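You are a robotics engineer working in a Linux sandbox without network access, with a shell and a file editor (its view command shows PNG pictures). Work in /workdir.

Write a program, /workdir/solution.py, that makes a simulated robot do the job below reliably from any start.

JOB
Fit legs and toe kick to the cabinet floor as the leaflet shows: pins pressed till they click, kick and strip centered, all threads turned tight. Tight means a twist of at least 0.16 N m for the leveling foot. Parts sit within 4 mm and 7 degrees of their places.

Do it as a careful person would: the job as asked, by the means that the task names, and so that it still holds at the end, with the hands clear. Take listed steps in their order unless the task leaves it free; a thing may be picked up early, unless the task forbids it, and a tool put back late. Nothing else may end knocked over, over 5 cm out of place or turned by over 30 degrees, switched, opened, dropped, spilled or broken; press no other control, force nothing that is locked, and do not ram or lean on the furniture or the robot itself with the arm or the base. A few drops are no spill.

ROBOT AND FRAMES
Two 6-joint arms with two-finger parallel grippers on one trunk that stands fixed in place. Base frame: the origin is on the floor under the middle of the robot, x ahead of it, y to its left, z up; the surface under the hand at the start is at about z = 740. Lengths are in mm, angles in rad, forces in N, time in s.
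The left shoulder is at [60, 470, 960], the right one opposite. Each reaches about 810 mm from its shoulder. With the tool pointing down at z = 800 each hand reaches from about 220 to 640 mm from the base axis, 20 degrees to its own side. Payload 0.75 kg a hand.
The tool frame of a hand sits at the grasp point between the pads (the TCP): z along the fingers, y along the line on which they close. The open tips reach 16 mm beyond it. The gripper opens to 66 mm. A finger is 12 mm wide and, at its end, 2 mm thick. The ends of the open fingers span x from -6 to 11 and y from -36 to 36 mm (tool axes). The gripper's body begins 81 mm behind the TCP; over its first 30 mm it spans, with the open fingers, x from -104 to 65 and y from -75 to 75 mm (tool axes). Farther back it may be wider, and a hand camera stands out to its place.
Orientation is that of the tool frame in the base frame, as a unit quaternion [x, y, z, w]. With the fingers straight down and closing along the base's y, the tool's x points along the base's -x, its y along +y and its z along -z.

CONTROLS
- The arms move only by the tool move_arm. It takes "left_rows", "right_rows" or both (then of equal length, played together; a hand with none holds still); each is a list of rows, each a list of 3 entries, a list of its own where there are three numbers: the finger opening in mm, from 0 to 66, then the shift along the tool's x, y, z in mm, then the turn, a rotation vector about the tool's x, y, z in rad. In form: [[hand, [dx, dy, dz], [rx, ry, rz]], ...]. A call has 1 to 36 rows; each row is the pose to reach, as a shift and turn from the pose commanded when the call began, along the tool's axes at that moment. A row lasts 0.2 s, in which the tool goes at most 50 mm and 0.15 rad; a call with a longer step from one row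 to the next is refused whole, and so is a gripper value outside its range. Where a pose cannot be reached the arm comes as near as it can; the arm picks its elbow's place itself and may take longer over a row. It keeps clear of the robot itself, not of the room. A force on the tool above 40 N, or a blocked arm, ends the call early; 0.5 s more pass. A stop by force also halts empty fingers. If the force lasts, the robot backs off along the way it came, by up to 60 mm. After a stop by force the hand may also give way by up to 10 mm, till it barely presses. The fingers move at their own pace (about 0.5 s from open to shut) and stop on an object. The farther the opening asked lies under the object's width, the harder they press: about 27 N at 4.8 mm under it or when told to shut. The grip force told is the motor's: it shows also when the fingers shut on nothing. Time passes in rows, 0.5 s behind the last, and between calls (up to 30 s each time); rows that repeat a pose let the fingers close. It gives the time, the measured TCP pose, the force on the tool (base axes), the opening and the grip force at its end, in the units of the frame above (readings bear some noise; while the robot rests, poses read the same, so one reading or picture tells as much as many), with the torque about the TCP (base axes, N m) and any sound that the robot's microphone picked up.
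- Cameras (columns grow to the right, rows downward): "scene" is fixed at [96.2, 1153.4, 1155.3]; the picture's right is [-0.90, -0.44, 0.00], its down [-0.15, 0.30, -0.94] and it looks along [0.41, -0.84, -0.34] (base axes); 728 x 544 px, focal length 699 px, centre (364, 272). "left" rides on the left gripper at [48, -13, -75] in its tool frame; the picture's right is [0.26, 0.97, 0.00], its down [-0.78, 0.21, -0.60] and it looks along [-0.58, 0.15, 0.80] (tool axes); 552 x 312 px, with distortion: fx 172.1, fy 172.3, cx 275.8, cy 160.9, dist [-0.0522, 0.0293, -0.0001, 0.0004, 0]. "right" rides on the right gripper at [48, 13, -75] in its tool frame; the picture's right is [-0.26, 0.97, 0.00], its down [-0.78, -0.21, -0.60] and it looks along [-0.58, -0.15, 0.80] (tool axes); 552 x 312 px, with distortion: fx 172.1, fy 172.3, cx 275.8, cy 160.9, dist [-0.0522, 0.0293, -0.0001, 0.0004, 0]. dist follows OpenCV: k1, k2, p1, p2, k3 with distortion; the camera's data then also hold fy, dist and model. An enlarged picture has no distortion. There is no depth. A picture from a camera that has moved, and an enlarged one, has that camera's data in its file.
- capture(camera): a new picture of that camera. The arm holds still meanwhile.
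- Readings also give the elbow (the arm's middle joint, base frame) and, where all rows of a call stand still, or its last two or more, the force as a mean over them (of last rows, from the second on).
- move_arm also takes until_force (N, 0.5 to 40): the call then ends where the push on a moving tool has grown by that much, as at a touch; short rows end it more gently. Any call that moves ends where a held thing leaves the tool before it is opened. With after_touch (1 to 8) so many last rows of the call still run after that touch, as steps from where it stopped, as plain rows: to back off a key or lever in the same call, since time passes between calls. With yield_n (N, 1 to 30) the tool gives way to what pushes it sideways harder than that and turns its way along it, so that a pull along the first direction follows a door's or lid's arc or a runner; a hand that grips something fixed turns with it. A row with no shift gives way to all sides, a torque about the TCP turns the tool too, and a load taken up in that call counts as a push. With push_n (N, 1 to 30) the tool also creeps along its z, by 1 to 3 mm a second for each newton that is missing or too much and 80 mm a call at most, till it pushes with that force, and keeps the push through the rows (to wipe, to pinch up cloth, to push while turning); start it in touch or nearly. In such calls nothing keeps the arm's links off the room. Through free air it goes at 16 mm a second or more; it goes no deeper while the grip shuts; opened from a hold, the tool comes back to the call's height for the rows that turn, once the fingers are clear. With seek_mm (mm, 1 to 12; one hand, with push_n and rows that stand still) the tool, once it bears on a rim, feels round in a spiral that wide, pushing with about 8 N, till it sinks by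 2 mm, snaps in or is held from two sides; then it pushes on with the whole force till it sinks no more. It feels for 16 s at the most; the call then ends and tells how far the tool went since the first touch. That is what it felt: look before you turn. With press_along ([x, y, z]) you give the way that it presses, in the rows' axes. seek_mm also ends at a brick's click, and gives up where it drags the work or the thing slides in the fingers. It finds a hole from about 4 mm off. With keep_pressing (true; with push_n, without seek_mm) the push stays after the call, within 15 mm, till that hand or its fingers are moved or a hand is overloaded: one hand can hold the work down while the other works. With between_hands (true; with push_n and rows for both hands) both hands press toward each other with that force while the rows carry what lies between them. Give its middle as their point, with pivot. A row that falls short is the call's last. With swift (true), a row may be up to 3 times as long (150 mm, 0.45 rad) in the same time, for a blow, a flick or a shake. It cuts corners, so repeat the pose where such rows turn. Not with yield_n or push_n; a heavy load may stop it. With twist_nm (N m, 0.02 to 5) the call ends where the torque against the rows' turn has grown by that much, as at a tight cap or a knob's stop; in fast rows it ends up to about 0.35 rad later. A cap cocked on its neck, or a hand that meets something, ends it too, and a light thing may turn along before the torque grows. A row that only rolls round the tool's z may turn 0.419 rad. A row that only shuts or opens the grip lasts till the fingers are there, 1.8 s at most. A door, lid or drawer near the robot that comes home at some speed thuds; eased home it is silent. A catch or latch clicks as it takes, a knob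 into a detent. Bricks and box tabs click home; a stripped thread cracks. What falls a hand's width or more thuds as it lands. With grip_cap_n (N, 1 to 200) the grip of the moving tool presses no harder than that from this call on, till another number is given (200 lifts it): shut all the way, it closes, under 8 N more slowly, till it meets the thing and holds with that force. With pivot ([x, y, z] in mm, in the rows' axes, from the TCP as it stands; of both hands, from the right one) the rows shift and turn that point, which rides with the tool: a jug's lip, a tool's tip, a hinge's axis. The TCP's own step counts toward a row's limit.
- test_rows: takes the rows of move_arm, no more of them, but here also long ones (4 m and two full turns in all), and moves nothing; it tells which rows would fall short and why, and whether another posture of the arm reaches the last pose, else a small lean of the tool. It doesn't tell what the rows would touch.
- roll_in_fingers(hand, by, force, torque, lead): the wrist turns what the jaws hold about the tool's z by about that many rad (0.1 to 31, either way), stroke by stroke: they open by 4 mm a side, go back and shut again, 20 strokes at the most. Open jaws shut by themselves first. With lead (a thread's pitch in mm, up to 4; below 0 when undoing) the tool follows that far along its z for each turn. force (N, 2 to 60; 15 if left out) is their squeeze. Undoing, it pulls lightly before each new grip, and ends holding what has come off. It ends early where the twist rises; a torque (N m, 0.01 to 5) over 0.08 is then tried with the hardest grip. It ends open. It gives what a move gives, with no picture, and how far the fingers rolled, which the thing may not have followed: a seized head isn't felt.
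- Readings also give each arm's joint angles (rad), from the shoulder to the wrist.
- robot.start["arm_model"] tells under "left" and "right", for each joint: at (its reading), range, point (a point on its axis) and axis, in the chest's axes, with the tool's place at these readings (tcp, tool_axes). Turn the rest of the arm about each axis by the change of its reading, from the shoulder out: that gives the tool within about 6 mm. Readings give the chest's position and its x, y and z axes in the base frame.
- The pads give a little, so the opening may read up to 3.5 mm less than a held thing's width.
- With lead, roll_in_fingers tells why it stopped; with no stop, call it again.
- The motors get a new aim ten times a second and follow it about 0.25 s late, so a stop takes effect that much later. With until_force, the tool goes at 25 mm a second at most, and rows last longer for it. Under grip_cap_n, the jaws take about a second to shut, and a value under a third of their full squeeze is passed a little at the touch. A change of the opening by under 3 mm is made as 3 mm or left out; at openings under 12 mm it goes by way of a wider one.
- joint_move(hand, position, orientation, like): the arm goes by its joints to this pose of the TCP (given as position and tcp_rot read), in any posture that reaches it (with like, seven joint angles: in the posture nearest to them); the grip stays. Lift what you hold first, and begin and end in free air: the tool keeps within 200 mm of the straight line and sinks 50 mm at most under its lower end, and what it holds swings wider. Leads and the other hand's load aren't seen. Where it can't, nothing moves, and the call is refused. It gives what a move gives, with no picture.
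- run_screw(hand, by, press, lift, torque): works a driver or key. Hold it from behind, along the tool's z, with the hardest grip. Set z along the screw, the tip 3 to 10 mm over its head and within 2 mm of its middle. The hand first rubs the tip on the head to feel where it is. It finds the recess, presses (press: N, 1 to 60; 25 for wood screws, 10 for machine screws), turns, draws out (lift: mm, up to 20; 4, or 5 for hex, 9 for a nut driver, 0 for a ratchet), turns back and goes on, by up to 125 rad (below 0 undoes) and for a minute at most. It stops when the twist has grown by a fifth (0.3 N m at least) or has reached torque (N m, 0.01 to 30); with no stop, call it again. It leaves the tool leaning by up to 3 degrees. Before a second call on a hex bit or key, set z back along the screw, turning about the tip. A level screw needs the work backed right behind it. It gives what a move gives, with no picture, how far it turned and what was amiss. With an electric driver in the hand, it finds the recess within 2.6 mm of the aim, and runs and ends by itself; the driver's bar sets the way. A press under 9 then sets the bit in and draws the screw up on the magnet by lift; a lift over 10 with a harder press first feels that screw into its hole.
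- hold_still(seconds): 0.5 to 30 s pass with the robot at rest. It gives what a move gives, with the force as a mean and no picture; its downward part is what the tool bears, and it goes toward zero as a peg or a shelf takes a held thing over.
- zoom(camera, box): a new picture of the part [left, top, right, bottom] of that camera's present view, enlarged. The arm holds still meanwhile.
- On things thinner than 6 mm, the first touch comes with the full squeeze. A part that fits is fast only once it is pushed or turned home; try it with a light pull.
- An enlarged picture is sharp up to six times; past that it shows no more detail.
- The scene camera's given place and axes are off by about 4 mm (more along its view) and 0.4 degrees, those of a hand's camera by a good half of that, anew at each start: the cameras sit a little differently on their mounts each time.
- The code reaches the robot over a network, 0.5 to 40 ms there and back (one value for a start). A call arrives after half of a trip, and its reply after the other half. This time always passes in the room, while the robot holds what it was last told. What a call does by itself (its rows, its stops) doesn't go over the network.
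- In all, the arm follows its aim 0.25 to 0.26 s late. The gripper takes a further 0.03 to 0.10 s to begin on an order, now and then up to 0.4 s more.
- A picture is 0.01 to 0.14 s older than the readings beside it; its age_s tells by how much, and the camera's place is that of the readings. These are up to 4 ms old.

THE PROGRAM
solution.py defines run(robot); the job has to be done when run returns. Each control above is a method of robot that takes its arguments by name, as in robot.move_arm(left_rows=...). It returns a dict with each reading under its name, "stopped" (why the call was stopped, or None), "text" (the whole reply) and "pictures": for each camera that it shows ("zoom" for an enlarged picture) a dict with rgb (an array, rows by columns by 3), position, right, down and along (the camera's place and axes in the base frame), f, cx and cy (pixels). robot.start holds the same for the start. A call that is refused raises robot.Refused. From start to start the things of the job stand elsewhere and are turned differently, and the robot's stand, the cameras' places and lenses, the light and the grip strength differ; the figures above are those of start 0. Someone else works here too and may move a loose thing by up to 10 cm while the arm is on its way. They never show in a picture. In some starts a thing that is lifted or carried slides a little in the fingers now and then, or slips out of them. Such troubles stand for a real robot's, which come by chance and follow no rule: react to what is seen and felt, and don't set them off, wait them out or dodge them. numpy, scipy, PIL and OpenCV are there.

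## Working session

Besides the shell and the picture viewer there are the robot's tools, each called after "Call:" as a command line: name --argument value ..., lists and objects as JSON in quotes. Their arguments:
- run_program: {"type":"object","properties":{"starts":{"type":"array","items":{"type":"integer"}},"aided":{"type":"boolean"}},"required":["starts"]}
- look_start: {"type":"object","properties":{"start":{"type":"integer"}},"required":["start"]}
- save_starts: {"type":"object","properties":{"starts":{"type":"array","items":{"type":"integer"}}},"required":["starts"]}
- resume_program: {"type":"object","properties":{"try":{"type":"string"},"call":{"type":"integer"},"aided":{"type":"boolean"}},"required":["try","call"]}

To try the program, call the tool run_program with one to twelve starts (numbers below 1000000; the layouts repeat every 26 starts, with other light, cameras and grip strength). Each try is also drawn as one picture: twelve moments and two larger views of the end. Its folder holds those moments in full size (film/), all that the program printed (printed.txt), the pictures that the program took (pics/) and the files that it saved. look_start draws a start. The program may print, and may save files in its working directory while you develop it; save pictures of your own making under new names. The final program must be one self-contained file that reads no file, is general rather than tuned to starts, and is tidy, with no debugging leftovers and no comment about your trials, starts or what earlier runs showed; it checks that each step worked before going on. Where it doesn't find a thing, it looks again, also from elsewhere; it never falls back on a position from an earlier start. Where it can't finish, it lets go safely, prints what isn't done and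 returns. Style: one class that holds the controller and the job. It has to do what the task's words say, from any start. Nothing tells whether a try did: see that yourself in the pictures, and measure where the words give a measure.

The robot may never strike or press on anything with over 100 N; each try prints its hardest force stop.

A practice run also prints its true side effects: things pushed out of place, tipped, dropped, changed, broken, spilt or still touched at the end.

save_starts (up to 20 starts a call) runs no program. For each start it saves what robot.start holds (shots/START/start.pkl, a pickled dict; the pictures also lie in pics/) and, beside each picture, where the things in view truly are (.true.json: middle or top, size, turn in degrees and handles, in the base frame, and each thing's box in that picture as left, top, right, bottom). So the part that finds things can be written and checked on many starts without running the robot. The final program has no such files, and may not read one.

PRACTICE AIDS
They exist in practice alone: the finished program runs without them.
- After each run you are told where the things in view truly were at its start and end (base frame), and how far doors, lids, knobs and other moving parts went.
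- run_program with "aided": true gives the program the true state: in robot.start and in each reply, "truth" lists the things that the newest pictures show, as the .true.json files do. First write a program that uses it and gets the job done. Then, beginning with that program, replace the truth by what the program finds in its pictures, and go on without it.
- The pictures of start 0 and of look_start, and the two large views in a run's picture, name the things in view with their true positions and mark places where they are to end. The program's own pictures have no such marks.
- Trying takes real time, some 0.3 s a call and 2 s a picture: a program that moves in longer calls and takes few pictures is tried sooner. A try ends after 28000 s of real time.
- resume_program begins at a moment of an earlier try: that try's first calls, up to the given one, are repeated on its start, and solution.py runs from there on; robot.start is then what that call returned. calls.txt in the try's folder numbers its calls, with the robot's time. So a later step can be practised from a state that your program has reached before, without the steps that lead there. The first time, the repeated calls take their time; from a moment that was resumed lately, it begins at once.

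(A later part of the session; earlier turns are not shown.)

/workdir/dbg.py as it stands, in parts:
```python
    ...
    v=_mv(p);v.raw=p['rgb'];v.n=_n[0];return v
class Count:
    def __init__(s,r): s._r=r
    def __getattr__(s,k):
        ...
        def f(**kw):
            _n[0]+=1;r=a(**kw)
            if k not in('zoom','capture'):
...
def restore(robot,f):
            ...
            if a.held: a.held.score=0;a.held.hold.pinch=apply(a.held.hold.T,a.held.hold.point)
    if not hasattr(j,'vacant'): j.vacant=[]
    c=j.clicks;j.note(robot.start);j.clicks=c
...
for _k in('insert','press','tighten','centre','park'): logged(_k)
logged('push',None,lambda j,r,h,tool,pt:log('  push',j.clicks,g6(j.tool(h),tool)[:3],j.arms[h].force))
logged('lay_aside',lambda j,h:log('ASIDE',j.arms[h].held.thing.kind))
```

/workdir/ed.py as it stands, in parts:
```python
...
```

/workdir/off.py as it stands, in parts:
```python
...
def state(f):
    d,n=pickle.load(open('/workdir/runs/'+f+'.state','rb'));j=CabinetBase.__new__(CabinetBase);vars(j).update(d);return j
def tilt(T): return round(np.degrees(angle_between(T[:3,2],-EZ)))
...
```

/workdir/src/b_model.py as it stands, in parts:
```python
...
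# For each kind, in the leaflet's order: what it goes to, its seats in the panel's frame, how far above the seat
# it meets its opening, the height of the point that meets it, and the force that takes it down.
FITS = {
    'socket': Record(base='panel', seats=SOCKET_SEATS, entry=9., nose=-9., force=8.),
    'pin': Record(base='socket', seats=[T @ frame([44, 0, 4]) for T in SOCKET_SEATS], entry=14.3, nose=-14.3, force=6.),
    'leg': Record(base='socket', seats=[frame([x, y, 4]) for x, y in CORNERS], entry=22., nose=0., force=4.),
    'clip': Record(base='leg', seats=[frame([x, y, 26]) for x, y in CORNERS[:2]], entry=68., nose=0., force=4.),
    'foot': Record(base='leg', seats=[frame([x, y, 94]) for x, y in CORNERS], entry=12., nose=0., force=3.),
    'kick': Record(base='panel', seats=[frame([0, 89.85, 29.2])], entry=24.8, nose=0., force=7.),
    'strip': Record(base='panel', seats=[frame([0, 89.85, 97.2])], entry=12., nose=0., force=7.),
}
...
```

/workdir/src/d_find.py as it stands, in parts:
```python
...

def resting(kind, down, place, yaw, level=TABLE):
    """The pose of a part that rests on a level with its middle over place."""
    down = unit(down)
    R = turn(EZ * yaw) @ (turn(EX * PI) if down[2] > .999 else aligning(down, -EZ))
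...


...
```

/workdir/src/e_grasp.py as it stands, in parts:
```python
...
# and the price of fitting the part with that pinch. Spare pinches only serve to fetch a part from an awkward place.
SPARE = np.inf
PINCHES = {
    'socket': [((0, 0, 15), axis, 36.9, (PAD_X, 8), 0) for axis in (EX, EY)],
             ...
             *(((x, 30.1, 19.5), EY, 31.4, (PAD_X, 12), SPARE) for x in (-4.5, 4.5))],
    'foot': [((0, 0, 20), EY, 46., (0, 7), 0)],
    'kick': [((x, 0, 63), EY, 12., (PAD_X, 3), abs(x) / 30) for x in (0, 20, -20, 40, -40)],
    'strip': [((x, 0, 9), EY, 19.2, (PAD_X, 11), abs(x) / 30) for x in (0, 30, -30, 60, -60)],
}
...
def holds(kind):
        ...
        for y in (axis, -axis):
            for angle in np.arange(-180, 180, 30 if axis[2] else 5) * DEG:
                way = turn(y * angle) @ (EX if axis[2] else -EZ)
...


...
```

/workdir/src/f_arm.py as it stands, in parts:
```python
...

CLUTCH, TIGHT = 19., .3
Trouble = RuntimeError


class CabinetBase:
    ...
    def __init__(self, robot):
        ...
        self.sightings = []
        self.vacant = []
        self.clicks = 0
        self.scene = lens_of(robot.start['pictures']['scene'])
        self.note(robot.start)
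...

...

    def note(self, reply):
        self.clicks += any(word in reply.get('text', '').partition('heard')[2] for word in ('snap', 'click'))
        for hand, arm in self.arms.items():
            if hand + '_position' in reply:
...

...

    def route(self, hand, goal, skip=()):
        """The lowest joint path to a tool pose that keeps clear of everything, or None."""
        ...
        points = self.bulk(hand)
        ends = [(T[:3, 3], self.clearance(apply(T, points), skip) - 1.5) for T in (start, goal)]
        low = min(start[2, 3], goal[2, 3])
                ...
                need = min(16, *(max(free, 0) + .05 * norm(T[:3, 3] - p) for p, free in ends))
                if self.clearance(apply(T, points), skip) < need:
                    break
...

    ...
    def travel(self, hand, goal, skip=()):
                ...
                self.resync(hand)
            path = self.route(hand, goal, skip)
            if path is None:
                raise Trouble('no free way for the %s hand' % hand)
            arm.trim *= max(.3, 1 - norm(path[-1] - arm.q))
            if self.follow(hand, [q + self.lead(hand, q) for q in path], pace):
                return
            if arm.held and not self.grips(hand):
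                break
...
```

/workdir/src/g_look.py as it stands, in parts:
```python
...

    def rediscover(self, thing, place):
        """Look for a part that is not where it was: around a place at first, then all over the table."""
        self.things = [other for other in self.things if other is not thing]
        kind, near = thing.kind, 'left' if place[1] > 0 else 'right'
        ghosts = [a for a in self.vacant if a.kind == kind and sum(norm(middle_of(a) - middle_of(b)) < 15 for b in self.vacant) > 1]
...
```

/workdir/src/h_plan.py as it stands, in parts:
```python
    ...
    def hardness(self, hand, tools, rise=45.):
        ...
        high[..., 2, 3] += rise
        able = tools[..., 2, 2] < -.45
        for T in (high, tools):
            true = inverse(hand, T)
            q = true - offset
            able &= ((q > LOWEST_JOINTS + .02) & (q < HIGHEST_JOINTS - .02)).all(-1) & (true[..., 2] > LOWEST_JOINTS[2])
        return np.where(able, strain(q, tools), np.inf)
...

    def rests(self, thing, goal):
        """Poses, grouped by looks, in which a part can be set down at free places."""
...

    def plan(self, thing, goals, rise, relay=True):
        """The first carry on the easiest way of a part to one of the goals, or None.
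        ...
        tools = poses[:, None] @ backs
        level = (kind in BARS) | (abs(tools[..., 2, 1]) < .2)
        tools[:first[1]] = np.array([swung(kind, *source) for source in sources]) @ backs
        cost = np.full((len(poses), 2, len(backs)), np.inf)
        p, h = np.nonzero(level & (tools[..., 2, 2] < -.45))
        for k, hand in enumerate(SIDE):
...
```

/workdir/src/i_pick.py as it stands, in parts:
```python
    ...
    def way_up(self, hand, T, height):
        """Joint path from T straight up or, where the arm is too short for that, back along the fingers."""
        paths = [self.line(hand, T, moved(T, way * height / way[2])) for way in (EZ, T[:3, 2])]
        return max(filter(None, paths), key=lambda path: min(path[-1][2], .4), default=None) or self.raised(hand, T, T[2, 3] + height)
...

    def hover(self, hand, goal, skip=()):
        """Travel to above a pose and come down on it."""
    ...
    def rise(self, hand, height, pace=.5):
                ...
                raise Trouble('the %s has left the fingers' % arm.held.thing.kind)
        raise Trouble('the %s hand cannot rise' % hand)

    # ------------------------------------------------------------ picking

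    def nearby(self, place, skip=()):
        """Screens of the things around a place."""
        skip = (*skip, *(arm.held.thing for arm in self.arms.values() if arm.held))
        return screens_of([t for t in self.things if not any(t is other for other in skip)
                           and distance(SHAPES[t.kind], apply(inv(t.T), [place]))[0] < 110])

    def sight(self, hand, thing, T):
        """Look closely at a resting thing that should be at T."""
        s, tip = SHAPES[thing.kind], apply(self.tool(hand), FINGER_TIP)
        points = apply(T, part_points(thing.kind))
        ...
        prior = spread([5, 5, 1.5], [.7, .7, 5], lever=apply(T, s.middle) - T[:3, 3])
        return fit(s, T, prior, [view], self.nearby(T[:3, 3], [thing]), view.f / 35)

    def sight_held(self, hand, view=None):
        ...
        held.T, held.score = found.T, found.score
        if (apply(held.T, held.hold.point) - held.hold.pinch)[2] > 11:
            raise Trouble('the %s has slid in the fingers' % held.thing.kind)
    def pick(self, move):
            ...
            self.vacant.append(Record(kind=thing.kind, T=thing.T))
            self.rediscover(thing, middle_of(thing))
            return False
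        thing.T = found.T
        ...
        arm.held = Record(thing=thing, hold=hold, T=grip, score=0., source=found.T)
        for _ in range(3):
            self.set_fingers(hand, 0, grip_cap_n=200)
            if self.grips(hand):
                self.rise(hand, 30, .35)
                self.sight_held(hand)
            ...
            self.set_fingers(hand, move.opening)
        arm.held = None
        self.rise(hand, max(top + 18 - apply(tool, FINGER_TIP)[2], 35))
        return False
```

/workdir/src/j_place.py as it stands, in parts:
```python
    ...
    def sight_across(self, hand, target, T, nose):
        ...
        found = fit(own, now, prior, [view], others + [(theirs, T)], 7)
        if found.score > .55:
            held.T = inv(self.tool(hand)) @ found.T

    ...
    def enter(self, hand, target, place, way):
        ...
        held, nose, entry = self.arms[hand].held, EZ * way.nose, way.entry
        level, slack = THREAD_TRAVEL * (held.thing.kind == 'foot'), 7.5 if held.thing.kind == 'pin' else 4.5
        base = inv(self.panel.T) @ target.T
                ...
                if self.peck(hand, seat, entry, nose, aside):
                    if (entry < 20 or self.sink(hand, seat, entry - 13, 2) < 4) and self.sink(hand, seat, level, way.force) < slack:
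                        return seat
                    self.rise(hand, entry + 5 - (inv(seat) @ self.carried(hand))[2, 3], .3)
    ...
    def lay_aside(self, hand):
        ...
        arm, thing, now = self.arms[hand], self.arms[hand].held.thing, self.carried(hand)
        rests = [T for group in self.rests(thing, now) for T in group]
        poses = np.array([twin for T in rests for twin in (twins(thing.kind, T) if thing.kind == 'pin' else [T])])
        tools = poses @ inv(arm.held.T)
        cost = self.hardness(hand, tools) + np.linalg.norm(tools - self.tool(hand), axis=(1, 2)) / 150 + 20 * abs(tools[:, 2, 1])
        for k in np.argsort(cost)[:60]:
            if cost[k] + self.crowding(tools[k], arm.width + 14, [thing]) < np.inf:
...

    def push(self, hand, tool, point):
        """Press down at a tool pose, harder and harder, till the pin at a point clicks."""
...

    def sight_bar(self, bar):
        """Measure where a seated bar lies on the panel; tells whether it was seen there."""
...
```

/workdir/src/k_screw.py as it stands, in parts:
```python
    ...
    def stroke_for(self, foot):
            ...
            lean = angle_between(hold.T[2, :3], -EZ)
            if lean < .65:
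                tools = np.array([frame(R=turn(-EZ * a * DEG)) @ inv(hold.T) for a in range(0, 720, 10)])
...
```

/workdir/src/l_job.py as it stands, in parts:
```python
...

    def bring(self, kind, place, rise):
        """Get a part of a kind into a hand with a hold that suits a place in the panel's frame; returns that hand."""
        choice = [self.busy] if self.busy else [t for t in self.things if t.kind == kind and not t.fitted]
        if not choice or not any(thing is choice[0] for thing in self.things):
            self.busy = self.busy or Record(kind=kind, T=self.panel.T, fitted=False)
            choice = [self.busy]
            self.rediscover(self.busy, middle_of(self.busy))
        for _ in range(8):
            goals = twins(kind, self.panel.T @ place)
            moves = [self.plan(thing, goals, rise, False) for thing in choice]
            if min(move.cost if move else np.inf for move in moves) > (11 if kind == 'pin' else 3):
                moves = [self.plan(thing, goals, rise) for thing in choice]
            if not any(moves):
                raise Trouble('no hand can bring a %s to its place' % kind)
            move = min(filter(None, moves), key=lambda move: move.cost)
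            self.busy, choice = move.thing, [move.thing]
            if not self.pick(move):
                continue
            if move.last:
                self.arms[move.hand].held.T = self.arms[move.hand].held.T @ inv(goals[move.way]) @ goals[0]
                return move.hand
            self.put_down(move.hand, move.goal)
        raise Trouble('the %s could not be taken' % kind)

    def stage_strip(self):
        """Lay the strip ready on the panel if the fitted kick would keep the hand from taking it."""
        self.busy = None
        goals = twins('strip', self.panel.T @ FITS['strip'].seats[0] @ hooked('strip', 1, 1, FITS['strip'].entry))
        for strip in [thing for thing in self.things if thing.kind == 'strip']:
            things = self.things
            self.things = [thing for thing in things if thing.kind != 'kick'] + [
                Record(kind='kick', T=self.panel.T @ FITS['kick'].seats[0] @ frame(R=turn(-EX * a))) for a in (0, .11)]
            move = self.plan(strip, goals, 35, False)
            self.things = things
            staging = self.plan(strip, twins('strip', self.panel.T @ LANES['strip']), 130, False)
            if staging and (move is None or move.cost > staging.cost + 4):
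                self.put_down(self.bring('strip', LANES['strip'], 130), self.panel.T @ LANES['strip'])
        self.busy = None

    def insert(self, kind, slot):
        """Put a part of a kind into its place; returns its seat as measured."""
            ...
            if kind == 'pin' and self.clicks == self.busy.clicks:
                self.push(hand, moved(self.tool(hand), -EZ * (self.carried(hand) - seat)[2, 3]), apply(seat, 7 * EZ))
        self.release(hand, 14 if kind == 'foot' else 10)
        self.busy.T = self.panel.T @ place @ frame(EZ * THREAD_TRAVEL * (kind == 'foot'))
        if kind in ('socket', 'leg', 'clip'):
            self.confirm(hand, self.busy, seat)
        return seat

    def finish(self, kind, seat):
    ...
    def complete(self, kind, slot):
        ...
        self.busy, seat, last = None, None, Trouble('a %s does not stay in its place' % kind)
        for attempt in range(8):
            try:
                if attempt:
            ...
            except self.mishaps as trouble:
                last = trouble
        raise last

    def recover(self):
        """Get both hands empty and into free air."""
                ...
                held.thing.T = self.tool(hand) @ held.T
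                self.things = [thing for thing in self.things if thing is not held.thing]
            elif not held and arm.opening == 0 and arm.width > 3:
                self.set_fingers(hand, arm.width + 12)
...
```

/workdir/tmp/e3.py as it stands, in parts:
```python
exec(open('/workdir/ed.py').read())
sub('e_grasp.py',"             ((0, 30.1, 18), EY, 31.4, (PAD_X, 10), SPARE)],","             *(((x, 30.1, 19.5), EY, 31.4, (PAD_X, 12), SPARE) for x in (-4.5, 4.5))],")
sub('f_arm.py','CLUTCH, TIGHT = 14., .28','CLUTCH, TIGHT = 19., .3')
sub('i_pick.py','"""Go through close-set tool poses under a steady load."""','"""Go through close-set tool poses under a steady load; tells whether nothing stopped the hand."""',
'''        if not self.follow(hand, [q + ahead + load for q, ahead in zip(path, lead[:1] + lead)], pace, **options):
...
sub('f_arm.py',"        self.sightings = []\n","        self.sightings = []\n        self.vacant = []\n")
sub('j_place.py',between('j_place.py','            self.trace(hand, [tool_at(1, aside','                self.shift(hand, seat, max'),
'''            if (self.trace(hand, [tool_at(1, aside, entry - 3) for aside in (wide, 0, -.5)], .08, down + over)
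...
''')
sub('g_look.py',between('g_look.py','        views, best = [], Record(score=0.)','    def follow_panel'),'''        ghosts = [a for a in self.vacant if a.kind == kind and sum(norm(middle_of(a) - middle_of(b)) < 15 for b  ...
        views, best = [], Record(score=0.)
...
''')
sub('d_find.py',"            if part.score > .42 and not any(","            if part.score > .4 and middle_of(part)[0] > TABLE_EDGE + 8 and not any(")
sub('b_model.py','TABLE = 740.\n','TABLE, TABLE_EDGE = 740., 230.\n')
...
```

```bash
cd /workdir/runs && for d in 032_* 033_* 034_* 035_*; do grep -h "fit" $d/log.txt | head -0; done; grep -h -B3 -A1 "does not lie" 032_start0/log.txt | cut -c1-190; grep -h -B4 "has slid" 035_start1[5689]/log.txt | cut -c1-170 | head -40
```

```text
[ 807 #127] settle [-0.   0.1  1.3] trim [ 0.  3. -5. -5.  2.  6.]
[ 817 #130]   fit socket 0.44 318 [-0.3 -0.6 -1.3 -0.6  1.3 -1. ] sd [1 1 2 3 1 1]
[ 846 #134]   fit socket 0.45 313 [-0.2 -0.2 -0.   0.2 -0.  -0.4] sd [1 1 2 4 2 2]
[ 849 #135] TROUBLE RuntimeError('the socket does not lie in the fingers as it should') sight_held:1523 < sight_target:1582 < aim:1597 < enter:1640 < insert:1941
[ 849 #135] RECOVER [('left', 39.1, True), ('right', 0.0, False)]
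--
[2334 #431]   fit leg 0.62 136 [1.7 0.8 2.9 0.1 0.3 0.3] sd [7 4 4 2 4 5]
[2336 #432] settle [0.2 0.5 1.2] trim [ 0.  2. -5.  3.  5. -1.]
[2346 #435]   fit leg 0.38 215 [-4.9 -0.4  3.9  0.1 -3.3 -0.6] sd [4 2 3 3 5 6]
[2348 #436] TROUBLE RuntimeError('the leg does not lie in the fingers as it should') sight_held:1523 < pick:1549
[2348 #436] RECOVER [('left', 38.4, False), ('right', 28.6, True)]
--
[2373 #445]   fit leg 0.72 162 [-4.  -1.3 -0.5 -0.  -0.1  0.1] sd [5 3 2 2 4 4]
[2379 #447] settle [-1.   0.4  0.5] trim [ 2. -4.  5.  4.  1.  1.]
[2387 #450]   fit leg 0.38 182 [-1.9 -1.5  3.3  1.1 -0.3 -0.9] sd [3 2 4 4 6 6]
[2388 #451] TROUBLE RuntimeError('the leg does not lie in the fingers as it should') sight_held:1523 < pick:1549
[2388 #451] RECOVER [('left', 38.4, False), ('right', 27.3, True)]
[5434 #796]   fit kick 0.96 97 [-1.4  0.1  0.2  0.  -0.  -0.4] sd [10 50 14  7  7  1]
[5436 #797] settle [0.6 0.6 0.2] trim [-0.  2.  0. -4.  0.  3.]
[5446 #800]   fit kick 0.96 65 [ 0.5  0.5  0.7 -0.5  0.6  0.1] sd [29  2 15  2 17  4]
[5458 #803]   fit kick 0.94 65 [-0.8  0.1  0.1 -0.1 -0.6 -0.1] sd [29  2 15  2 17  4]
[5458 #803] TROUBLE RuntimeError('the kick has slid in the fingers') sight_held:1539 < sight_target:1601 < aim:1617 < hook:1680 < insert:1992
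--
[5645 #802]   fit kick 0.78 154 [-2.2 -1.7 -0.2 -0.2 -0.2 -0.1] sd [ 6 44 14  6  3  1]
[5648 #803] settle [-0.3  0.6 -1.5] trim [ 3. -9. -2. -7. -1.  5.]
[5656 #806]   fit kick 0.93 68 [-0.9  0.2  1.3 -0.4 -0.1 -0.4] sd [29  3 16  2 18  4]
[5669 #809]   fit kick 0.96 68 [ 0.3  0.   0.1 -0.   0.3 -0.1] sd [30  3 16  2 18  4]
[5669 #809] TROUBLE RuntimeError('the kick has slid in the fingers') sight_held:1539 < sight_target:1601 < aim:1617 < hook:1680 < insert:1992
--
[5904 #864]   fit kick 0.93 93 [-2.9  0.1  0.1  0.  -0.   0.3] sd [10 50 15  7  7  1]
[5907 #865] settle [-0.2  0.9 -0.3] trim [  3.  12. -26. -11.  13.  15.]
[5918 #868]   fit kick 0.94 67 [-1.6  1.1  2.8 -1.3  0.2 -0.1] sd [29  3 17  2 18  5]
[5931 #871]   fit kick 0.94 68 [-0.7 -0.   0.2  0.  -0.4 -0. ] sd [29  3 17  2 18  5]
[5931 #871] TROUBLE RuntimeError('the kick has slid in the fingers') sight_held:1539 < sight_target:1601 < aim:1617 < hook:1680 < insert:1992
--
[6012 #881]   fit kick 0.85 184 [ 0.5  1.1 -0.3  0.1 -0.1  0.2] sd [ 2 40 11  4  2  1]
[6015 #882] settle [-0.  -0.1  0.9] trim [-1. -2. -1.  2.  0. -3.]
[6037 #885]   fit kick 0.92 56 [ 0.7 -0.5 -0.7  0.3  0.9 -0.1] sd [21  2 11  2  7  3]
[6053 #888]   fit kick 0.97 56 [-0.9 -0.   0.1  0.  -0.8  0.1] sd [21  2 11  2  7  3]
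[6053 #888] TROUBLE RuntimeError('the kick has slid in the fingers') sight_held:1539 < sight_target:1601 < aim:1617 < hook:1680 < insert:1992
--
[6121 #897]   fit kick 0.85 184 [ 0.6  0.5 -0.3  0.1 -0.2 -0.2] sd [ 2 40 11  4  2  1]
[6124 #898] settle [1.3 0.2 0.6] trim [ -2.   3. -10.  -5.  10.   5.]
[6146 #901]   fit kick 0.87 56 [-1.   1.  -0.2 -0.6 -0.7  0.2] sd [21  2 12  3  8  3]
[6159 #904]   fit kick 0.92 55 [-0.   0.  -0.3 -0.1  0.1 -0. ] sd [21  2 11  3  8  3]
[6159 #904] TROUBLE RuntimeError('the kick has slid in the fingers') sight_held:1539 < sight_target:1601 < aim:1617 < hook:1680 < insert:1992
--
[5771 #843]   fit kick 0.96 93 [-2.5 -0.   0.   0.  -0.  -0.2] sd [10 50 14  7  7  1]
[5779 #845] settle [-0.6 -0.3  0.5] trim [ 1.  3. -8. -8.  5.  4.]
[5788 #848]   fit kick 0.94 64 [ 1.4 -0.1  0.4 -0.   1.2  0.1] sd [29  2 16  2 17  4]
[5800 #851]   fit kick 0.96 64 [-0.9  0.3  0.1 -0.2 -0.6 -0.1] sd [29  2 16  2 17  4]
[5800 #851] TROUBLE RuntimeError('the kick has slid in the fingers') sight_held:1539 < sight_target:1601 < aim:1617 < hook:1680 < insert:1992
```

```bash
cd /workdir && ls runs/032_start5/film | tail -3; python3 mont.py tmp/m.jpg 2 0.62 runs/027_start10/film/$(ls runs/027_start10/film | grep png | tail -1) runs/032_start5/film/$(ls runs/032_start5/film | grep png| tail -1) runs/032_start6/film/$(ls runs/032_start6/film | grep png| tail -1) runs/033_start5/film/$(ls runs/033_start5/film | grep png| tail -1); python3 -c "
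import cv2;print(cv2.imread('/workdir/tmp/m.jpg').shape)"
```

```text
09_999s.png
10_1169s.png
11_1346s.png
(496, 792, 3)
```

View /workdir/tmp/m.jpg

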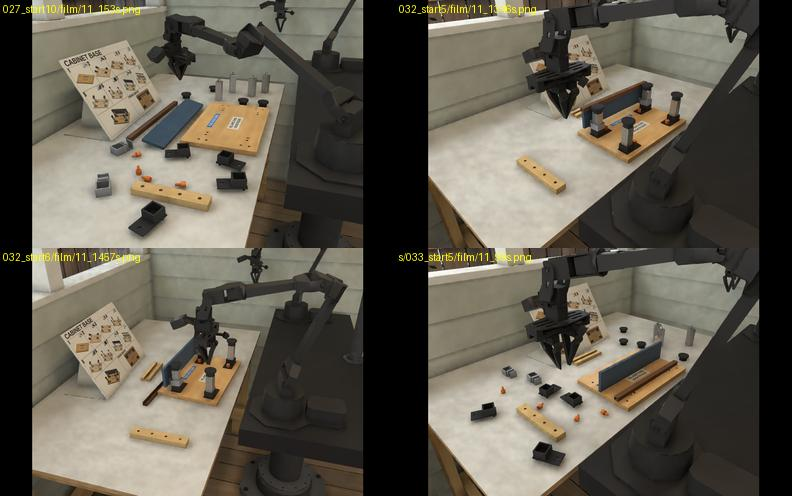

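```bash
cd /workdir/runs && awk '/#81[6-9]\]|#82[0-9]\]/' 032_start5/log.txt | cut -c1-170 | head -8; echo; grep -A12 "DONE kick" 032_start6/log.txt | cut -c1-170 | head -14; cat > /workdir/tmp/st.py <<'E'
import re,glob,collections,numpy as np
S=collections.defaultdict(list);A=collections.defaultdict(list)
for f in glob.glob('/workdir/runs/03[245]_*/log.txt'):
    kind=None;prev=None
    for l in open(f):
        m=re.search(r'STEP (\w+)',l)
        if m: kind=m[1]
        m=re.search(r'sink (\S+) (\S+)',l)
        if m: S[kind,float(m[1])].append(float(m[2]))
        m=re.search(r'#(\d+)\]   fit (\w+) (\S+) (\d+) \[(.*?)\]',l)
        if m:
            if prev and prev[1]==m[1] and m[2]==kind and prev[2]!=kind and float(m[3])>.55: A[kind].append([float(x) for x in m[5].split()])
            prev=m
for k,v in S.items(): print(k,len(v),np.percentile(v,[0,5,50,90,97,100]).round(1))
for k,v in A.items(): v=np.array(v);print(k,len(v),np.percentile(v[:,2],[0,3,50,97,100]).round(1),np.percentile(np.linalg.norm(v[:,:2],axis=1),[50,97,100]).round(1))
E
python3 /workdir/tmp/st.py; grep -h -B14 "pin did not click" 035_start17/log.txt | cut -c1-150
```

```text
[5309 #820] rediscover kick [600.  103.4 780. ]
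[5309 #820] PICK kick [600. 103. 780.] left cost 5.13 last True tilt 21 25 swing [-6. -0.  0.] w 12.0 to [479.  93. 814.]
[5322 #823]   fit kick 0.7 192 [-0.5 -0.4  0.7  0.6  0.4  0.2] sd [ 2 42 11  4  2  1]
[5326 #824] settle [ 0.5 -0.5 -0.1] trim [-0.  4. -2.  1.  2.  2.]
[5335 #827]   fit kick 0.92 62 [-0.1 -0.7 -0.2  0.5  0.  -0.2] sd [23  3 12  2  9  3]

('socket', 0.0) 83 [-1.5 -0.6 -0.1  0.6  1.2  3.7]
('pin', 0.0) 81 [-0.3  0.7  3.6  5.   9.9 10.9]
('leg', 9.0) 71 [-4.7 -3.8 -1.9 -0.7  0.2  8.1]
('leg', 0.0) 69 [-3.5 -1.   0.   1.   1.8  2. ]
('clip', 55.0) 31 [-7.7 -5.6 -2.2 -1.2 -0.9 -0.7]
('clip', 0.0) 31 [-4.  -0.2  0.6  1.6  1.9  2. ]
('foot', 5.0) 53 [-0.8 -0.4  0.2  0.6  1.2  1.7]
('kick', 0.0) 21 [-2.  -1.7 -0.8  0.   0.8  1.7]
('strip', 0.0) 21 [-4.3 -2.2 -0.7  0.7  1.1  1.2]
socket 75 [-1.6 -0.9  0.2  1.   1.8] [0.5 1.1 1.2]
pin 71 [-2.9 -1.6  0.6  2.   4.4] [0.6 2.  2.7]
leg 57 [-2.8 -1.2  0.3  1.3  2.6] [0.7 1.9 2.4]
clip 25 [-4.6 -2.2  0.   1.1  1.3] [0.5 0.9 0.9]
foot 38 [-4.4 -1.2  0.6  2.5  3.4] [0.5 1.3 1.4]
[2320 #314]   fit panel 0.93 448 [-1.5 -0.8  0.  -0.1  0.1  2.5] sd [1 2 3 1 2 1]
[2320 #314]   fit panel 0.88 463 [-1.5 -0.7  0.  -0.1  0.1 -6.5] sd [1 2 3 1 2 1]
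[2320 #314]   -> [357.8  79.2 758. ] -109.61
[2349 #317]   fit pin 0.78 36 [ 0.1  0.1 -0.1  0.   0.3  0. ] sd [ 6  2  8  8 15  8]
[2366 #320] settle [ 0.4 -0.7  0.8] trim [-1.  0.  0.  2.  1. -6.]
[2368 #321]   fit socket 0.7 121 [-0.9  0.1 -0.6  0.  -0.1 -0.1] sd [11 23 10  2  2  2]
[2368 #321]   fit pin 0.36 44 [-0.9 -0.4  0.9  0.  -0.1 -0. ] sd [4 6 3 3 3 4]
[2377 #323]   peck True [0. 0.] [-1.2 -0.  -6.1]
[2385 #324]   sink 0.0 0.53 [ 0.  -0.8  0.5 -0.2  0.3 -0. ] [-1.2 -4.8 12.4]
[2491 #328] TEXT move_arm stopped in row 17 (right hand): the force on the tool passed its limit at 42 N (the readings are from after the stop); the c
[2491 #328]   push 1 [0.1 0.5 0.7] [-2.2 -6.4  1.9]
[2546 #335]   fit pin 0.77 53 [ 4.8 -0.5 -0.9  0.3  0.  -0.1] sd [ 2  1  7  5  7 50]
[2565 #337] settle [-4.4 -1.9 -4.5] trim [ 2.  6.  1. -4. -3.  5.]
[2622 #341]   push 1 [ -4.3  -4.4 -12.9] [ 5.1  8.  15.2]
[2632 #342] TROUBLE RuntimeError('a pin did not click') press:1786
```

```bash
cd /workdir && rm -rf /tmp/src_ctx7 && cp -r src /tmp/src_ctx7 && cat > tmp/e1.py <<'E'
exec(open('/workdir/ed.py').read())
# --- slide check, several candidate poses in sight
sub('i_pick.py',
"if (apply(held.T, held.hold.point) - held.hold.pinch)[2] > 11:","if (apply(inv(held.T), held.hold.pinch) - held.hold.point)[2] > 11:",
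'''    def sight(self, hand, thing, T):
        """Look closely at a resting thing that should be at T."""
''','''    def sight(self, hand, thing, T, *others):
        """Look closely at a resting thing that should be at T, or else at one of some other poses."""
''',
"return fit(s, T, prior, [view], self.nearby(T[:3, 3], [thing]), view.f / 35)",
'''screens = self.nearby(T[:3, 3], [thing])
        return max([fit(s, pose, prior, [view], screens, view.f / 35) for pose in (T, *others)], key=lambda found: found.score)''',
'''        raise Trouble('the %s hand cannot rise' % hand)
''','''        raise Trouble('the %s hand cannot rise' % hand)

    def withdraw(self, hand):
        """Rise till the hand is in free air, where its fingers could also shut."""
        for _ in range(4):
            if min(self.clearance(apply(self.tool(hand), self.bulk(hand, opening))) for opening in (None, 0)) < 8:
                self.rise(hand, 30, .4)
''')
sub('f_arm.py',
'''            path = self.route(hand, goal, skip)
            if path is None:
                raise''','''            path = self.route(hand, goal, skip)
            for _ in range(2):
                if path is None and self.tool(hand)[2, 3] < TABLE + 200:
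                    self.rise(hand, 35, .4)
                    path = self.route(hand, goal, skip)
            if path is None:
                raise''',
"        self.clicks = 0\n","        self.clicks = self.clock = 0\n",
"    def note(self, reply):\n","    def note(self, reply):\n        self.clock = reply.get('clock', self.clock)\n")
sub('b_model.py',
'''# it meets its opening, the height of the point that meets it, and the force that takes it down.''',
'''# it meets its opening, the height of the point that meets it, the force that takes it down, and how far
# above its seat it may then stay.''',
"nose=-9., force=8.)","nose=-9., force=8., slack=4.5)",
"SOCKET_SEATS], entry=14.3, nose=-14.3, force=6.)","SOCKET_SEATS],\n                  entry=14.3, nose=-14.3, force=6., slack=7.5)",
"entry=22., nose=0., force=4.)","entry=22., nose=0., force=4., slack=4.5)",
"entry=68., nose=0., force=4.)","entry=68., nose=0., force=4., slack=4.5)",
"entry=12., nose=0., force=3.)","entry=12., nose=0., force=3., slack=8.2)",
"entry=24.8, nose=0., force=7.)","entry=24.8, force=7.)","entry=12., nose=0., force=7.)","entry=12., force=7.)")
sub('j_place.py',
'''        if found.score > .55:
            held.T = inv''','''        if found.score > .55 and norm(apply(found.T, nose) - point) < 3.3:
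            held.T = inv''',
"level, slack = THREAD_TRAVEL * (held.thing.kind == 'foot'), 7.5 if held.thing.kind == 'pin' else 4.5",
"level = THREAD_TRAVEL * (held.thing.kind == 'foot')",
"                    if (entry < 20 or self.sink(hand, seat, entry - 13, 2) < 4) and self.sink(hand, seat, level, way.force) < slack:\n",
"                    started = entry < 20 or self.sink(hand, seat, entry - 13, 2) < 4\n                    if started and level + self.sink(hand, seat, level, way.force) < way.slack:\n")
swap('j_place.py','    def push(self','    def sight_bar','''    def push(self, hand, tool, point, forces):
        """Press down at a tool pose, harder and harder, till the pin at a point clicks; tells whether it bore the hand."""
        clicks = self.clicks
        for force in forces:
            path = [self.arms[hand].q, self.joints_for(hand, tool, .1)]
            whole = self.glide(hand, path, .2, self.load(hand, -force * EZ, point))
            borne = self.tool(hand)[2, 3] > tool[2, 3] - 8
            if not (whole and borne) or self.clicks > clicks:
                break
        return borne

    def press(self, pin, seat):
        """Press on a pin's head with the shut fingers till it is home; tells whether the pin was in its hole."""
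        top, clicks = apply(seat, 14 * EZ), self.clicks
        hand, tool = self.easiest([frame(top, pointing(yaw, roll=roll)) @ frame(-FINGER_TIP)
                                   for yaw in np.arange(12) * PI / 6 for roll in (0, .2, .4)], 0, [pin])
        self.park(OTHER[hand])
        self.arms[hand].opening = 0.
        for attempt in range(3):
            self.hover(hand, moved(tool, EZ * 30))
            found = self.sight(hand, pin, moved(seat, 4 * EZ), seat)
            off, seen = apply(found.T, 14 * EZ) - top, found.score > .5
            self.settle(hand, moved(tool, off * [seen, seen, 0] + EZ * 11), tries=2)
            borne = self.push(hand, moved(tool, off * [seen, seen, 0]), top, (13, 19, 25, 31)[attempt:])
            self.rise(hand, 30)
            if self.clicks > clicks or (attempt and borne and seen and norm(off) < 3):
                return True
            if not (borne or seen):
                self.forget(pin)
                return False
        raise Trouble('a pin did not click')

''')
sub('g_look.py',
'''    def rediscover(self, thing, place):
        """Look for a part that is not where it was: around a place at first, then all over the table."""
        self.things = [other for other in self.things if other is not thing]
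''','''    def forget(self, thing):
        self.things = [other for other in self.things if other is not thing]

    def rediscover(self, thing, place):
        """Look for a part that is not where it was: around a place at first, then all over the table."""
        self.forget(thing)
''')
sub('l_job.py',
'''                self.push(hand, moved(self.tool(hand), -EZ * (self.carried(hand) - seat)[2, 3]), apply(seat, 7 * EZ))
''','''                home = moved(self.tool(hand), -EZ * (self.carried(hand) - seat)[2, 3])
                self.push(hand, home, apply(seat, 7 * EZ), (13, 19))
''',
'''            self.confirm(hand, self.busy, seat)
''','''            self.confirm(hand, self.busy, seat)
        self.withdraw(hand)
''',
"                self.things = [thing for thing in self.things if thing is not held.thing]\n","                self.forget(held.thing)\n",
'''            for _ in range(3):
                if self.clearance(apply(self.tool(hand), self.bulk(hand))) < 12:
                    self.rise(hand, 35, .3)
''','''            self.withdraw(hand)
''')
sub('k_screw.py',"if lean < .65:","if lean < .65 and hold.price < SPARE:")
E
python3 tmp/e1.py && grep -n "skip" src/*.py | grep -c . ; grep -n "travel(.*skip\|hover(.*\[" src/*.py
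```

```text
17
src/f_arm.py:182:    def travel(self, hand, goal, skip=()):
src/i_pick.py:70:        self.travel(hand, above if self.joints_for(hand, above, .06) is not None else goal, skip)
src/i_pick.py:138:        self.hover(hand, moved(tool, EZ * max(top + 18 - apply(tool, FINGER_TIP)[2], 35)))
src/j_place.py:47:            self.hover(hand, self.lookout(hand, target, self.panel.T @ above @ inv(self.arms[hand].held.T), spot))
src/k_screw.py:32:        self.hover(hand, frame(foot.T[:3, 3] + 35 * EZ) @ stance)
```

Call:
save_starts --starts '[13,14,15,16,17,18,19,20,21,22]'

```text
shots/13: start.pkl, pics/000_scene.true.json, pics/000_right.true.json, pics/000_left.true.json
shots/14: start.pkl, pics/000_scene.true.json, pics/000_right.true.json, pics/000_left.true.json
shots/15: start.pkl, pics/000_scene.true.json, pics/000_right.true.json, pics/000_left.true.json
shots/16: start.pkl, pics/000_scene.true.json, pics/000_right.true.json, pics/000_left.true.json
shots/17: start.pkl, pics/000_scene.true.json, pics/000_right.true.json, pics/000_left.true.json
shots/18: start.pkl, pics/000_scene.true.json, pics/000_right.true.json, pics/000_left.true.json
shots/19: start.pkl, pics/000_scene.true.json, pics/000_right.true.json, pics/000_left.true.json
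shots/20: start.pkl, pics/000_scene.true.json, pics/000_right.true.json, pics/000_left.true.json
shots/21: start.pkl, pics/000_scene.true.json, pics/000_right.true.json, pics/000_left.true.json
shots/22: start.pkl, pics/000_scene.true.json, pics/000_right.true.json, pics/000_left.true.json
```

```bash
cd /workdir && cat > tmp/e2.py <<'E'
exec(open('/workdir/ed.py').read())
sub('f_arm.py',"def route(self, hand, goal, skip=()):","def route(self, hand, goal):",
"self.clearance(apply(T, points), skip) - 1.5","self.clearance(apply(T, points)) - 1.5",
"if self.clearance(apply(T, points), skip) < need:","if self.clearance(apply(T, points)) < need:",
"def travel(self, hand, goal, skip=()):","def travel(self, hand, goal):",
"            path = self.route(hand, goal, skip)\n            for","            path = self.route(hand, goal)\n            for",
"                    path = self.route(hand, goal, skip)\n","                    path = self.route(hand, goal)\n",
"        self.vacant = []\n","        self.vacant = []\n        self.lost = []\n")
sub('i_pick.py',"def hover(self, hand, goal, skip=()):","def hover(self, hand, goal):","is not None else goal, skip)","is not None else goal)",
"for way in (EZ, T[:3, 2])]","for way in (EZ, T[:3, 2]) if abs(way[2]) > .4]",
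"            self.rediscover(thing, middle_of(thing))\n","            self.forget(thing)\n")
sub('e_grasp.py',
"    'foot': [((0, 0, 20), EY, 46., (0, 7), 0)],","    'foot': [((0, 0, 20), EY, 46., (0, 7), 0), ((0, 0, 7), EY, 33.2, (PAD_X, 12), SPARE)],",
"    'kick': [((x, 0, 63), EY, 12., (PAD_X, 3), abs(x) / 30) for x in (0, 20, -20, 40, -40)],",
"    'kick': [((x, 0, z), EY, 12., (PAD_X, 3), abs(x) / 30 + (z > 50)) for x in (0, 20, -20, 40, -40) for z in (45, 63)],",
"    'strip': [((x, 0, 9), EY, 19.2, (PAD_X, 11), abs(x) / 30) for x in (0, 30, -30, 60, -60)],",
"    'strip': [*(((x, 0, 9), EY, 19.2, (PAD_X, 11), abs(x) / 30) for x in (0, 30, -30, 60, -60)),\n              *(((x, 0, 8), EZ, 16., (PAD_X, 10), SPARE) for x in (0, 20, -20))],",
"30 if axis[2] else 5)","15 if axis[2] else 5)")
sub('h_plan.py',
"        able = tools[..., 2, 2] < -.45\n","        able = True\n",
"            able &= ((q >","            able = able & ((q >",
'''        level = (kind in BARS) | (abs(tools[..., 2, 1]) < .2)
''','''        level = (kind in BARS) | (abs(tools[..., 2, 1]) < .2)
        aloft = (kind == 'strip') & (poses[:, 2, 3] > PANEL_TOP + 100) & (np.arange(len(poses)) >= first[2])
''',
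"np.nonzero(level & (tools[..., 2, 2] < -.45))","np.nonzero(level & (tools[..., 2, 2] < np.where(aloft, .1, -.45)[:, None]))")
swap('h_plan.py','    def rests(self','    def plan(self','''    def room(self, points, skip):
        """How far points on the table or the panel lie from the known things."""
        return np.min([distance(SHAPES[t.kind], apply(inv(t.T), points + EZ * z)) for t in self.things
                       if not any(t is other for other in skip) for z in (3, 14)], 0)

    def rests(self, thing, goal):
        """Poses, grouped by looks, in which a part can be set down at free places; on its side if it lies on its head."""
        kind, s = thing.kind, SHAPES[thing.kind]
        if kind in BARS:
            return [twins(kind, T) for T in (self.panel.T @ LANES[kind], *self.bar_places(thing), *self.trestles(thing))]
        spots, panel = SPOTS.copy(), SHAPES['panel']
        inside = (abs(apply(inv(self.panel.T), spots)[:, :2]) < panel.high[:2] - s.radius).all(1)
        edge = distance(panel, apply(inv(self.panel.T), spots + 9 * EZ))
        spots[inside, 2] = PANEL_TOP
        room = np.minimum(self.room(spots, [thing, self.panel]), np.where(inside, np.inf, edge + 10))
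        need = norm((s.high - s.low)[:2]) / 2 + 26
        spots, room = spots[room > need], np.minimum(room[room > need], need + 40)
        reach = [np.linalg.norm(spots - shoulder(hand), axis=1) for hand in SIDE]
        chosen, groups = [], []
        for far, count in ((np.maximum(*reach), 8), (np.linalg.norm(spots - middle_of(thing), axis=1) / 2, 4),
                           (np.linalg.norm(spots - goal[:3, 3], axis=1) / 2, 4)):
            chosen += list(np.argsort(far - room)[:count])
        for k, down in enumerate(DOWNS[kind]):
            if k == 0 or (kind != 'pin' and thing.T[2, 2] < -.5 and abs(down[2]) < .5):
                folds = (FOLDS.get(kind, 1) or 24) if down[2] == -1 else 1
                groups += [[resting(kind, down, spot, 2 * PI * (step / 24 + n / folds), spot[2]) for n in range(folds)]
                           for spot in spots[np.unique(chosen)] for step in range(24 // folds)]
        return groups

    def bar_places(self, bar):
        """Poses in which a bar stands free on the table, near a shoulder or near where it is."""
        poses = np.array([frame(spot, turn(EZ * k * PI / 8)) for spot in SPOTS[::2] for k in range(8)])
        points = poses[:, None, :3, 3] + poses[:, None, :3, 0] * np.linspace(-190, 190, 13)[:, None]
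        inside = ((points > SPOTS.min(0) - 25) & (points < SPOTS.max(0) + 50)).all((1, 2))
        room = self.room(points[inside].reshape(-1, 3), [bar]).reshape(-1, 13).min(1)
        poses, room = poses[inside][room > 30], np.minimum(room[room > 30], 80)
        ranks = [np.argsort(np.linalg.norm(poses[:, :3, 3] - p, axis=1) / 6 - room)[:12] for p in (*map(shoulder, SIDE), bar.T[:3, 3])]
        return poses[np.unique(ranks)]

    def trestles(self, bar):
        """Poses of a strip that has rolled over on top of two feet, where a level hand can turn it back."""
        if bar.kind != 'strip' or bar.T[2, 2] > .7 or ('foot', 3) not in self.fitted:
            return []
        tops = [apply(self.panel.T @ seat, EZ * SHAPES['foot'].high[2]) for seat in FITS['foot'].seats]
        return [resting('strip', down, (a + b) / 2, np.arctan2(*(b - a)[1::-1]), a[2]) for down in DOWNS['strip'][:2]
                for i, j in ((0, 1), (2, 3), (0, 2), (1, 3)) for a, b in ((tops[i], tops[j]), (tops[j], tops[i]))]

''')
sub('e_grasp.py',"SPARE = np.inf\n","SPARE = np.inf\n") 
sub('d_find.py',"\n\ndef resting(","SPOTS = np.array([[x, y, TABLE] for x in range(275, 640, 25) for y in range(-300, 620, 25)], float)\n\n\ndef resting(")
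sub('g_look.py','''    def forget(self, thing):
        self.things = [other for other in self.things if other is not thing]

    def rediscover(self, thing, place):
        """Look for a part that is not where it was: around a place at first, then all over the table."""
        self.forget(thing)
        kind, near = thing.kind, 'left' if place[1] > 0 else 'right'
''','''    def forget(self, thing):
        """Note that a part is no longer where it was."""
        self.things = [other for other in self.things if other is not thing]
        self.lost.append(thing)

    def loose(self, kind):
        """The parts of a kind that are still to be fitted, after searching for whatever is missing."""
        if not any(thing.kind == kind and not thing.fitted for thing in self.things + self.lost):
            self.lost.append(Record(kind=kind, T=self.panel.T, fitted=False))
        while self.lost:
            self.rediscover(self.lost[0])
            self.lost.pop(0)
        return [thing for thing in self.things if thing.kind == kind and not thing.fitted]

    def rediscover(self, thing):
        """Look for a part around where it last was, then all over the table."""
        kind, place = thing.kind, middle_of(thing)
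        near = 'left' if place[1] > 0 else 'right'
''')
sub('j_place.py',
'''        arm.held = None
        top = apply(thing.T''','''        arm.held, tool = None, self.tool(hand)
        if abs(tool[2, 1]) > .6:
            self.slide_to(hand, tool @ frame(-35 * EZ))
        top = apply(thing.T''',
"        cost = self.hardness(hand, tools) + np.linalg.norm(tools - self.tool(hand), axis=(1, 2)) / 150 + 20 * abs(tools[:, 2, 1])\n",
"        cost = self.hardness(hand, tools) + np.linalg.norm(tools - self.tool(hand), axis=(1, 2)) / 150 + 20 * abs(tools[:, 2, 1])\n",
"        rests = [T for group in self.rests(thing, now) for T in group]\n",
"        rests = [T for group in self.rests(thing, now) for T in group]\n        rests += [arm.held.source] * bool(arm.held.source[2, 2] < .9)\n")
swap('l_job.py','    def bring(self','    def insert(self','''    def bring(self, kind, place, rise):
        """Get a part of a kind into a hand with a hold that suits a place in the panel's frame; returns that hand."""
        for _ in range(7):
            choice = self.loose(kind)
            choice, goals = [self.busy] if self.busy else choice, twins(kind, self.panel.T @ place)
            moves = [self.plan(thing, goals, rise, False) for thing in choice]
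            if min(move.cost if move else np.inf for move in moves) > (11 if kind == 'pin' else 3):
                moves = [self.plan(thing, goals, rise) for thing in choice]
            if not any(moves):
                self.make_room(choice[0])
                continue
            move = min(filter(None, moves), key=lambda move: move.cost)
            self.busy = move.thing
            if self.pick(move):
                if move.last:
                    self.arms[move.hand].held.T = self.arms[move.hand].held.T @ inv(goals[move.way]) @ goals[0]
                    return move.hand
                self.put_down(move.hand, move.goal)
            if self.clock > self.deadline:
                break
        raise Trouble('the %s could not be taken' % kind)

    def make_room(self, thing):
        """Stand the loose kick on a free place if it is near a part that no hand can take."""
        for kick in self.things:
            near = kick.kind == 'kick' and distance(SHAPES['kick'], apply(inv(kick.T), [middle_of(thing)]))[0] < 150
            move = near and kick is not thing and not kick.fitted and self.plan(kick, [
                twin for T in self.bar_places(kick) for twin in twins('kick', T)
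                if distance(SHAPES['kick'], apply(inv(T), [middle_of(thing)]))[0] > 150], 60, False)
            if move:
                return self.pick(move) and self.put_down(move.hand, move.goal)
        raise Trouble('no hand can bring a %s to its place' % thing.kind)

    def stage_strip(self):
        """Lay the strip ready on the panel if the fitted kick would keep the hand from taking it."""
        strip, lane, things = self.loose('strip')[0], self.panel.T @ LANES['strip'], self.things
        self.things = [thing for thing in things if thing.kind != 'kick'] + [
            Record(kind='kick', T=self.panel.T @ FITS['kick'].seats[0] @ frame(R=turn(-EX * a))) for a in (0, .11)]
        goals = twins('strip', self.panel.T @ FITS['strip'].seats[0] @ hooked('strip', 1, 1, FITS['strip'].entry))
        move = self.plan(strip, goals, 35, False)
        self.things, self.busy = things, strip
        staging = self.plan(strip, twins('strip', lane), 130, move is None)
        if staging and (move is None or move.cost > staging.cost + 4):
            self.put_down(self.bring('strip', LANES['strip'], 130), lane)
        self.busy = None

''')
sub('l_job.py',"        for attempt in range(8):\n            try:","        self.deadline = self.clock + PATIENCE\n        for attempt in range(8):\n            try:",
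"                last = trouble\n","                last = trouble\n            if self.clock > self.deadline:\n                break\n")
sub('f_arm.py',"self.clicks = self.clock = 0\n","self.clicks = self.clock = self.deadline = 0\n        self.busy = None\n",
"CLUTCH, TIGHT = 19., .3\n","CLUTCH, TIGHT = 19., .3\nPATIENCE = 700.\n")
E
python3 tmp/e2.py && sed -i "s/    if not hasattr(j,'vacant'): j.vacant=\[\]/    if not hasattr(j,'vacant'): j.vacant=[]\n    for k,v in (('lost',[]),('clock',0),('deadline',1e9),('busy',None)): vars(j).setdefault(k,v)/" dbg.py && sed -i "s/            _n\[0\]+=1;r=a(\*\*kw)/            if _n[0]>CAP[0]: log('CAP');print('call cap');raise SystemExit\n            _n[0]+=1;r=a(**kw)/; s/^class Count:/CAP=[1500]\nclass Count:/" dbg.py && sed -i "s/lambda j,r,h,tool,pt:log('  push',/lambda j,r,h,tool,pt,fs:log('  push',r,/" explib.py && sed -i "s/vars(j).update(d);return j/vars(j).update(d);vars(j).setdefault('lost',[]);return j/" off.py && cat > t15.py <<'E'
exec(open('/workdir/off.py').read())
import time
j=state('035_start13/clip0')
clip=[t for t in j.things if t.kind=='clip' and not t.fitted][0];kick=[t for t in j.things if t.kind=='kick'][0]
t0=time.time();P=j.bar_places(kick);print(len(P),time.time()-t0)
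G=[tw for T in P for tw in twins('kick',T) if distance(SHAPES['kick'],apply(inv(T),[middle_of(clip)]))[0]>150]
m=j.plan(kick,G,60,False);print(show(m),m.hold.point,heading(m.goal)/DEG,time.time()-t0)
kick.T=m.goal
print(show(j.plan(clip,twins('clip',j.panel.T@FITS['clip'].seats[1]),98)))
for st in ('035_start22/foot3','035_start15/foot3','035_start19/foot3'):
  j=state(st);strip=[t for t in j.things if t.kind=='strip'][0];kick=[t for t in j.things if t.kind=='kick'][0]
  m=j.plan(kick,twins('kick',j.panel.T@FITS['kick'].seats[0]@hooked('kick',1,1,24.8)),35);print(st,'kick',show(m),m and m.hold.point)
  p0=middle_of(strip);y0=heading(strip.T)
  for down in ((0,1,0),(0,-1,0),(0,0,1)):
    for where in ('table','lane'):
      strip.T=resting('strip',down,p0,y0) if where=='table' else resting('strip',down,apply(j.panel.T,[0,-30,0]),heading(j.panel.T),PANEL_TOP)
      out=[];t0=time.time()
      for k in range(4):
        m=j.plan(strip,twins('strip',j.panel.T@LANES['strip']),130)
        out.append(m and (round(m.cost,1),m.hand[0],tilt(m.source@m.stance),tilt(m.goal@inv(m.hold.T)),m.goal[:3,3].round().tolist()))
        if not m or m.last: break
        strip.T=m.goal
      print(down,where,out,round(time.time()-t0))
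E
python3 t15.py
```

```text
18 0.13523530960083008
(7.1, 'left', 27, 25, array([-10.,   0.,  -0.]), 12.0, True, array([450., 275., 740.])) (40, 0, 45) 0.0 0.45446324348449707
(25.2, 'left', 35, 30, array([-4., 18., 24.]), 37.0, False, array([312.,  29., 758.]))
035_start22/foot3 kick (11.3, 'left', 33, 33, array([-14.,   0.,  -0.]), 12.0, True, array([505., 167., 814.])) (40, 0, 45)
(0, 1, 0) table [(np.float64(16.9), 'l', 15, 90, [333.0, 163.0, 876.0]), (np.float64(0.1), 'l', 0, 0, [388.0, 164.0, 758.0])] 1
(0, 1, 0) lane [(np.float64(14.2), 'l', 0, 0, [400.0, 307.0, 886.0]), (np.float64(14.0), 'l', 0, 0, [400.0, 307.0, 886.0]), (np.float64(14.0), 'l', 0, 0, [400.0, 307.0, 886.0]), (np.float64(14.0), 'l', 0, 0, [400.0, 307.0, 886.0])] 1
(0, -1, 0) table [(np.float64(16.6), 'l', 15, 90, [400.0, 315.0, 876.0]), (np.float64(0.1), 'l', 0, 0, [388.0, 164.0, 758.0])] 1
(0, -1, 0) lane [(np.float64(14.2), 'l', 0, 90, [400.0, 315.0, 876.0]), (np.float64(0.1), 'l', 0, 0, [388.0, 164.0, 758.0])] 1
(0, 0, 1) table [(np.float64(27.0), 'l', 6, 90, [400.0, 323.0, 886.0]), (np.float64(14.0), 'l', 0, 90, [400.0, 315.0, 876.0]), (np.float64(0.1), 'l', 0, 0, [388.0, 164.0, 758.0])] 2
(0, 0, 1) lane [(np.float64(24.7), 'l', 0, 90, [400.0, 323.0, 886.0]), (np.float64(14.0), 'l', 0, 90, [400.0, 315.0, 876.0]), (np.float64(0.1), 'l', 0, 0, [388.0, 164.0, 758.0])] 2
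035_start15/foot3 kick (9.5, 'left', 28, 29, array([-12.,  -0.,  -0.]), 12.0, True, array([493., 205., 814.])) (40, 0, 45)
(0, 1, 0) table [(np.float64(14.9), 'l', 0, 90, [401.0, 361.0, 876.0]), (np.float64(0.1), 'l', 0, 0, [376.0, 212.0, 758.0])] 1
(0, 1, 0) lane [(np.float64(14.1), 'l', 0, 0, [400.0, 353.0, 886.0]), (np.float64(14.0), 'l', 0, 0, [400.0, 353.0, 886.0]), (np.float64(14.0), 'l', 0, 0, [400.0, 353.0, 886.0]), (np.float64(14.0), 'l', 0, 0, [400.0, 353.0, 886.0])] 1
(0, -1, 0) table [(np.float64(14.9), 'l', 0, 0, [400.0, 353.0, 886.0]), (np.float64(14.0), 'l', 0, 0, [400.0, 353.0, 886.0]), (np.float64(14.0), 'l', 0, 0, [400.0, 353.0, 886.0]), (np.float64(14.0), 'l', 0, 0, [400.0, 353.0, 886.0])] 2
(0, -1, 0) lane [(np.float64(14.1), 'l', 0, 90, [401.0, 361.0, 876.0]), (np.float64(0.1), 'l', 0, 0, [376.0, 212.0, 758.0])] 1
(0, 0, 1) table [(np.float64(25.0), 'l', 0, 90, [401.0, 369.0, 886.0]), (np.float64(14.0), 'l', 0, 90, [401.0, 361.0, 876.0]), (np.float64(0.1), 'l', 0, 0, [376.0, 212.0, 758.0])] 2
(0, 0, 1) lane [(np.float64(23.8), 'l', 0, 90, [401.0, 369.0, 886.0]), (np.float64(14.0), 'l', 0, 90, [401.0, 361.0, 876.0]), (np.float64(0.1), 'l', 0, 0, [376.0, 212.0, 758.0])] 2
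035_start19/foot3 kick (11.4, 'left', 28, 29, array([-14.,   0.,   0.]), 12.0, True, array([493., 142., 814.])) (40, 0, 45)
(0, 1, 0) table [None] 1
(0, 1, 0) lane [(np.float64(14.2), 'l', 0, 0, [397.0, 288.0, 886.0]), (np.float64(14.1), 'l', 0, 0, [397.0, 288.0, 886.0]), (np.float64(14.1), 'l', 0, 0, [397.0, 288.0, 886.0]), (np.float64(14.1), 'l', 0, 0, [397.0, 288.0, 886.0])] 2
(0, -1, 0) table [None] 0
(0, -1, 0) lane [(np.float64(14.2), 'l', 0, 90, [398.0, 296.0, 876.0]), (np.float64(0.1), 'l', 0, 0, [376.0, 146.0, 758.0])] 1
(0, 0, 1) table [None] 0
(0, 0, 1) lane [(np.float64(24.8), 'l', 0, 90, [398.0, 304.0, 886.0]), (np.float64(14.0), 'l', 0, 90, [398.0, 296.0, 876.0]), (np.float64(0.1), 'l', 0, 0, [376.0, 146.0, 758.0])] 2
```

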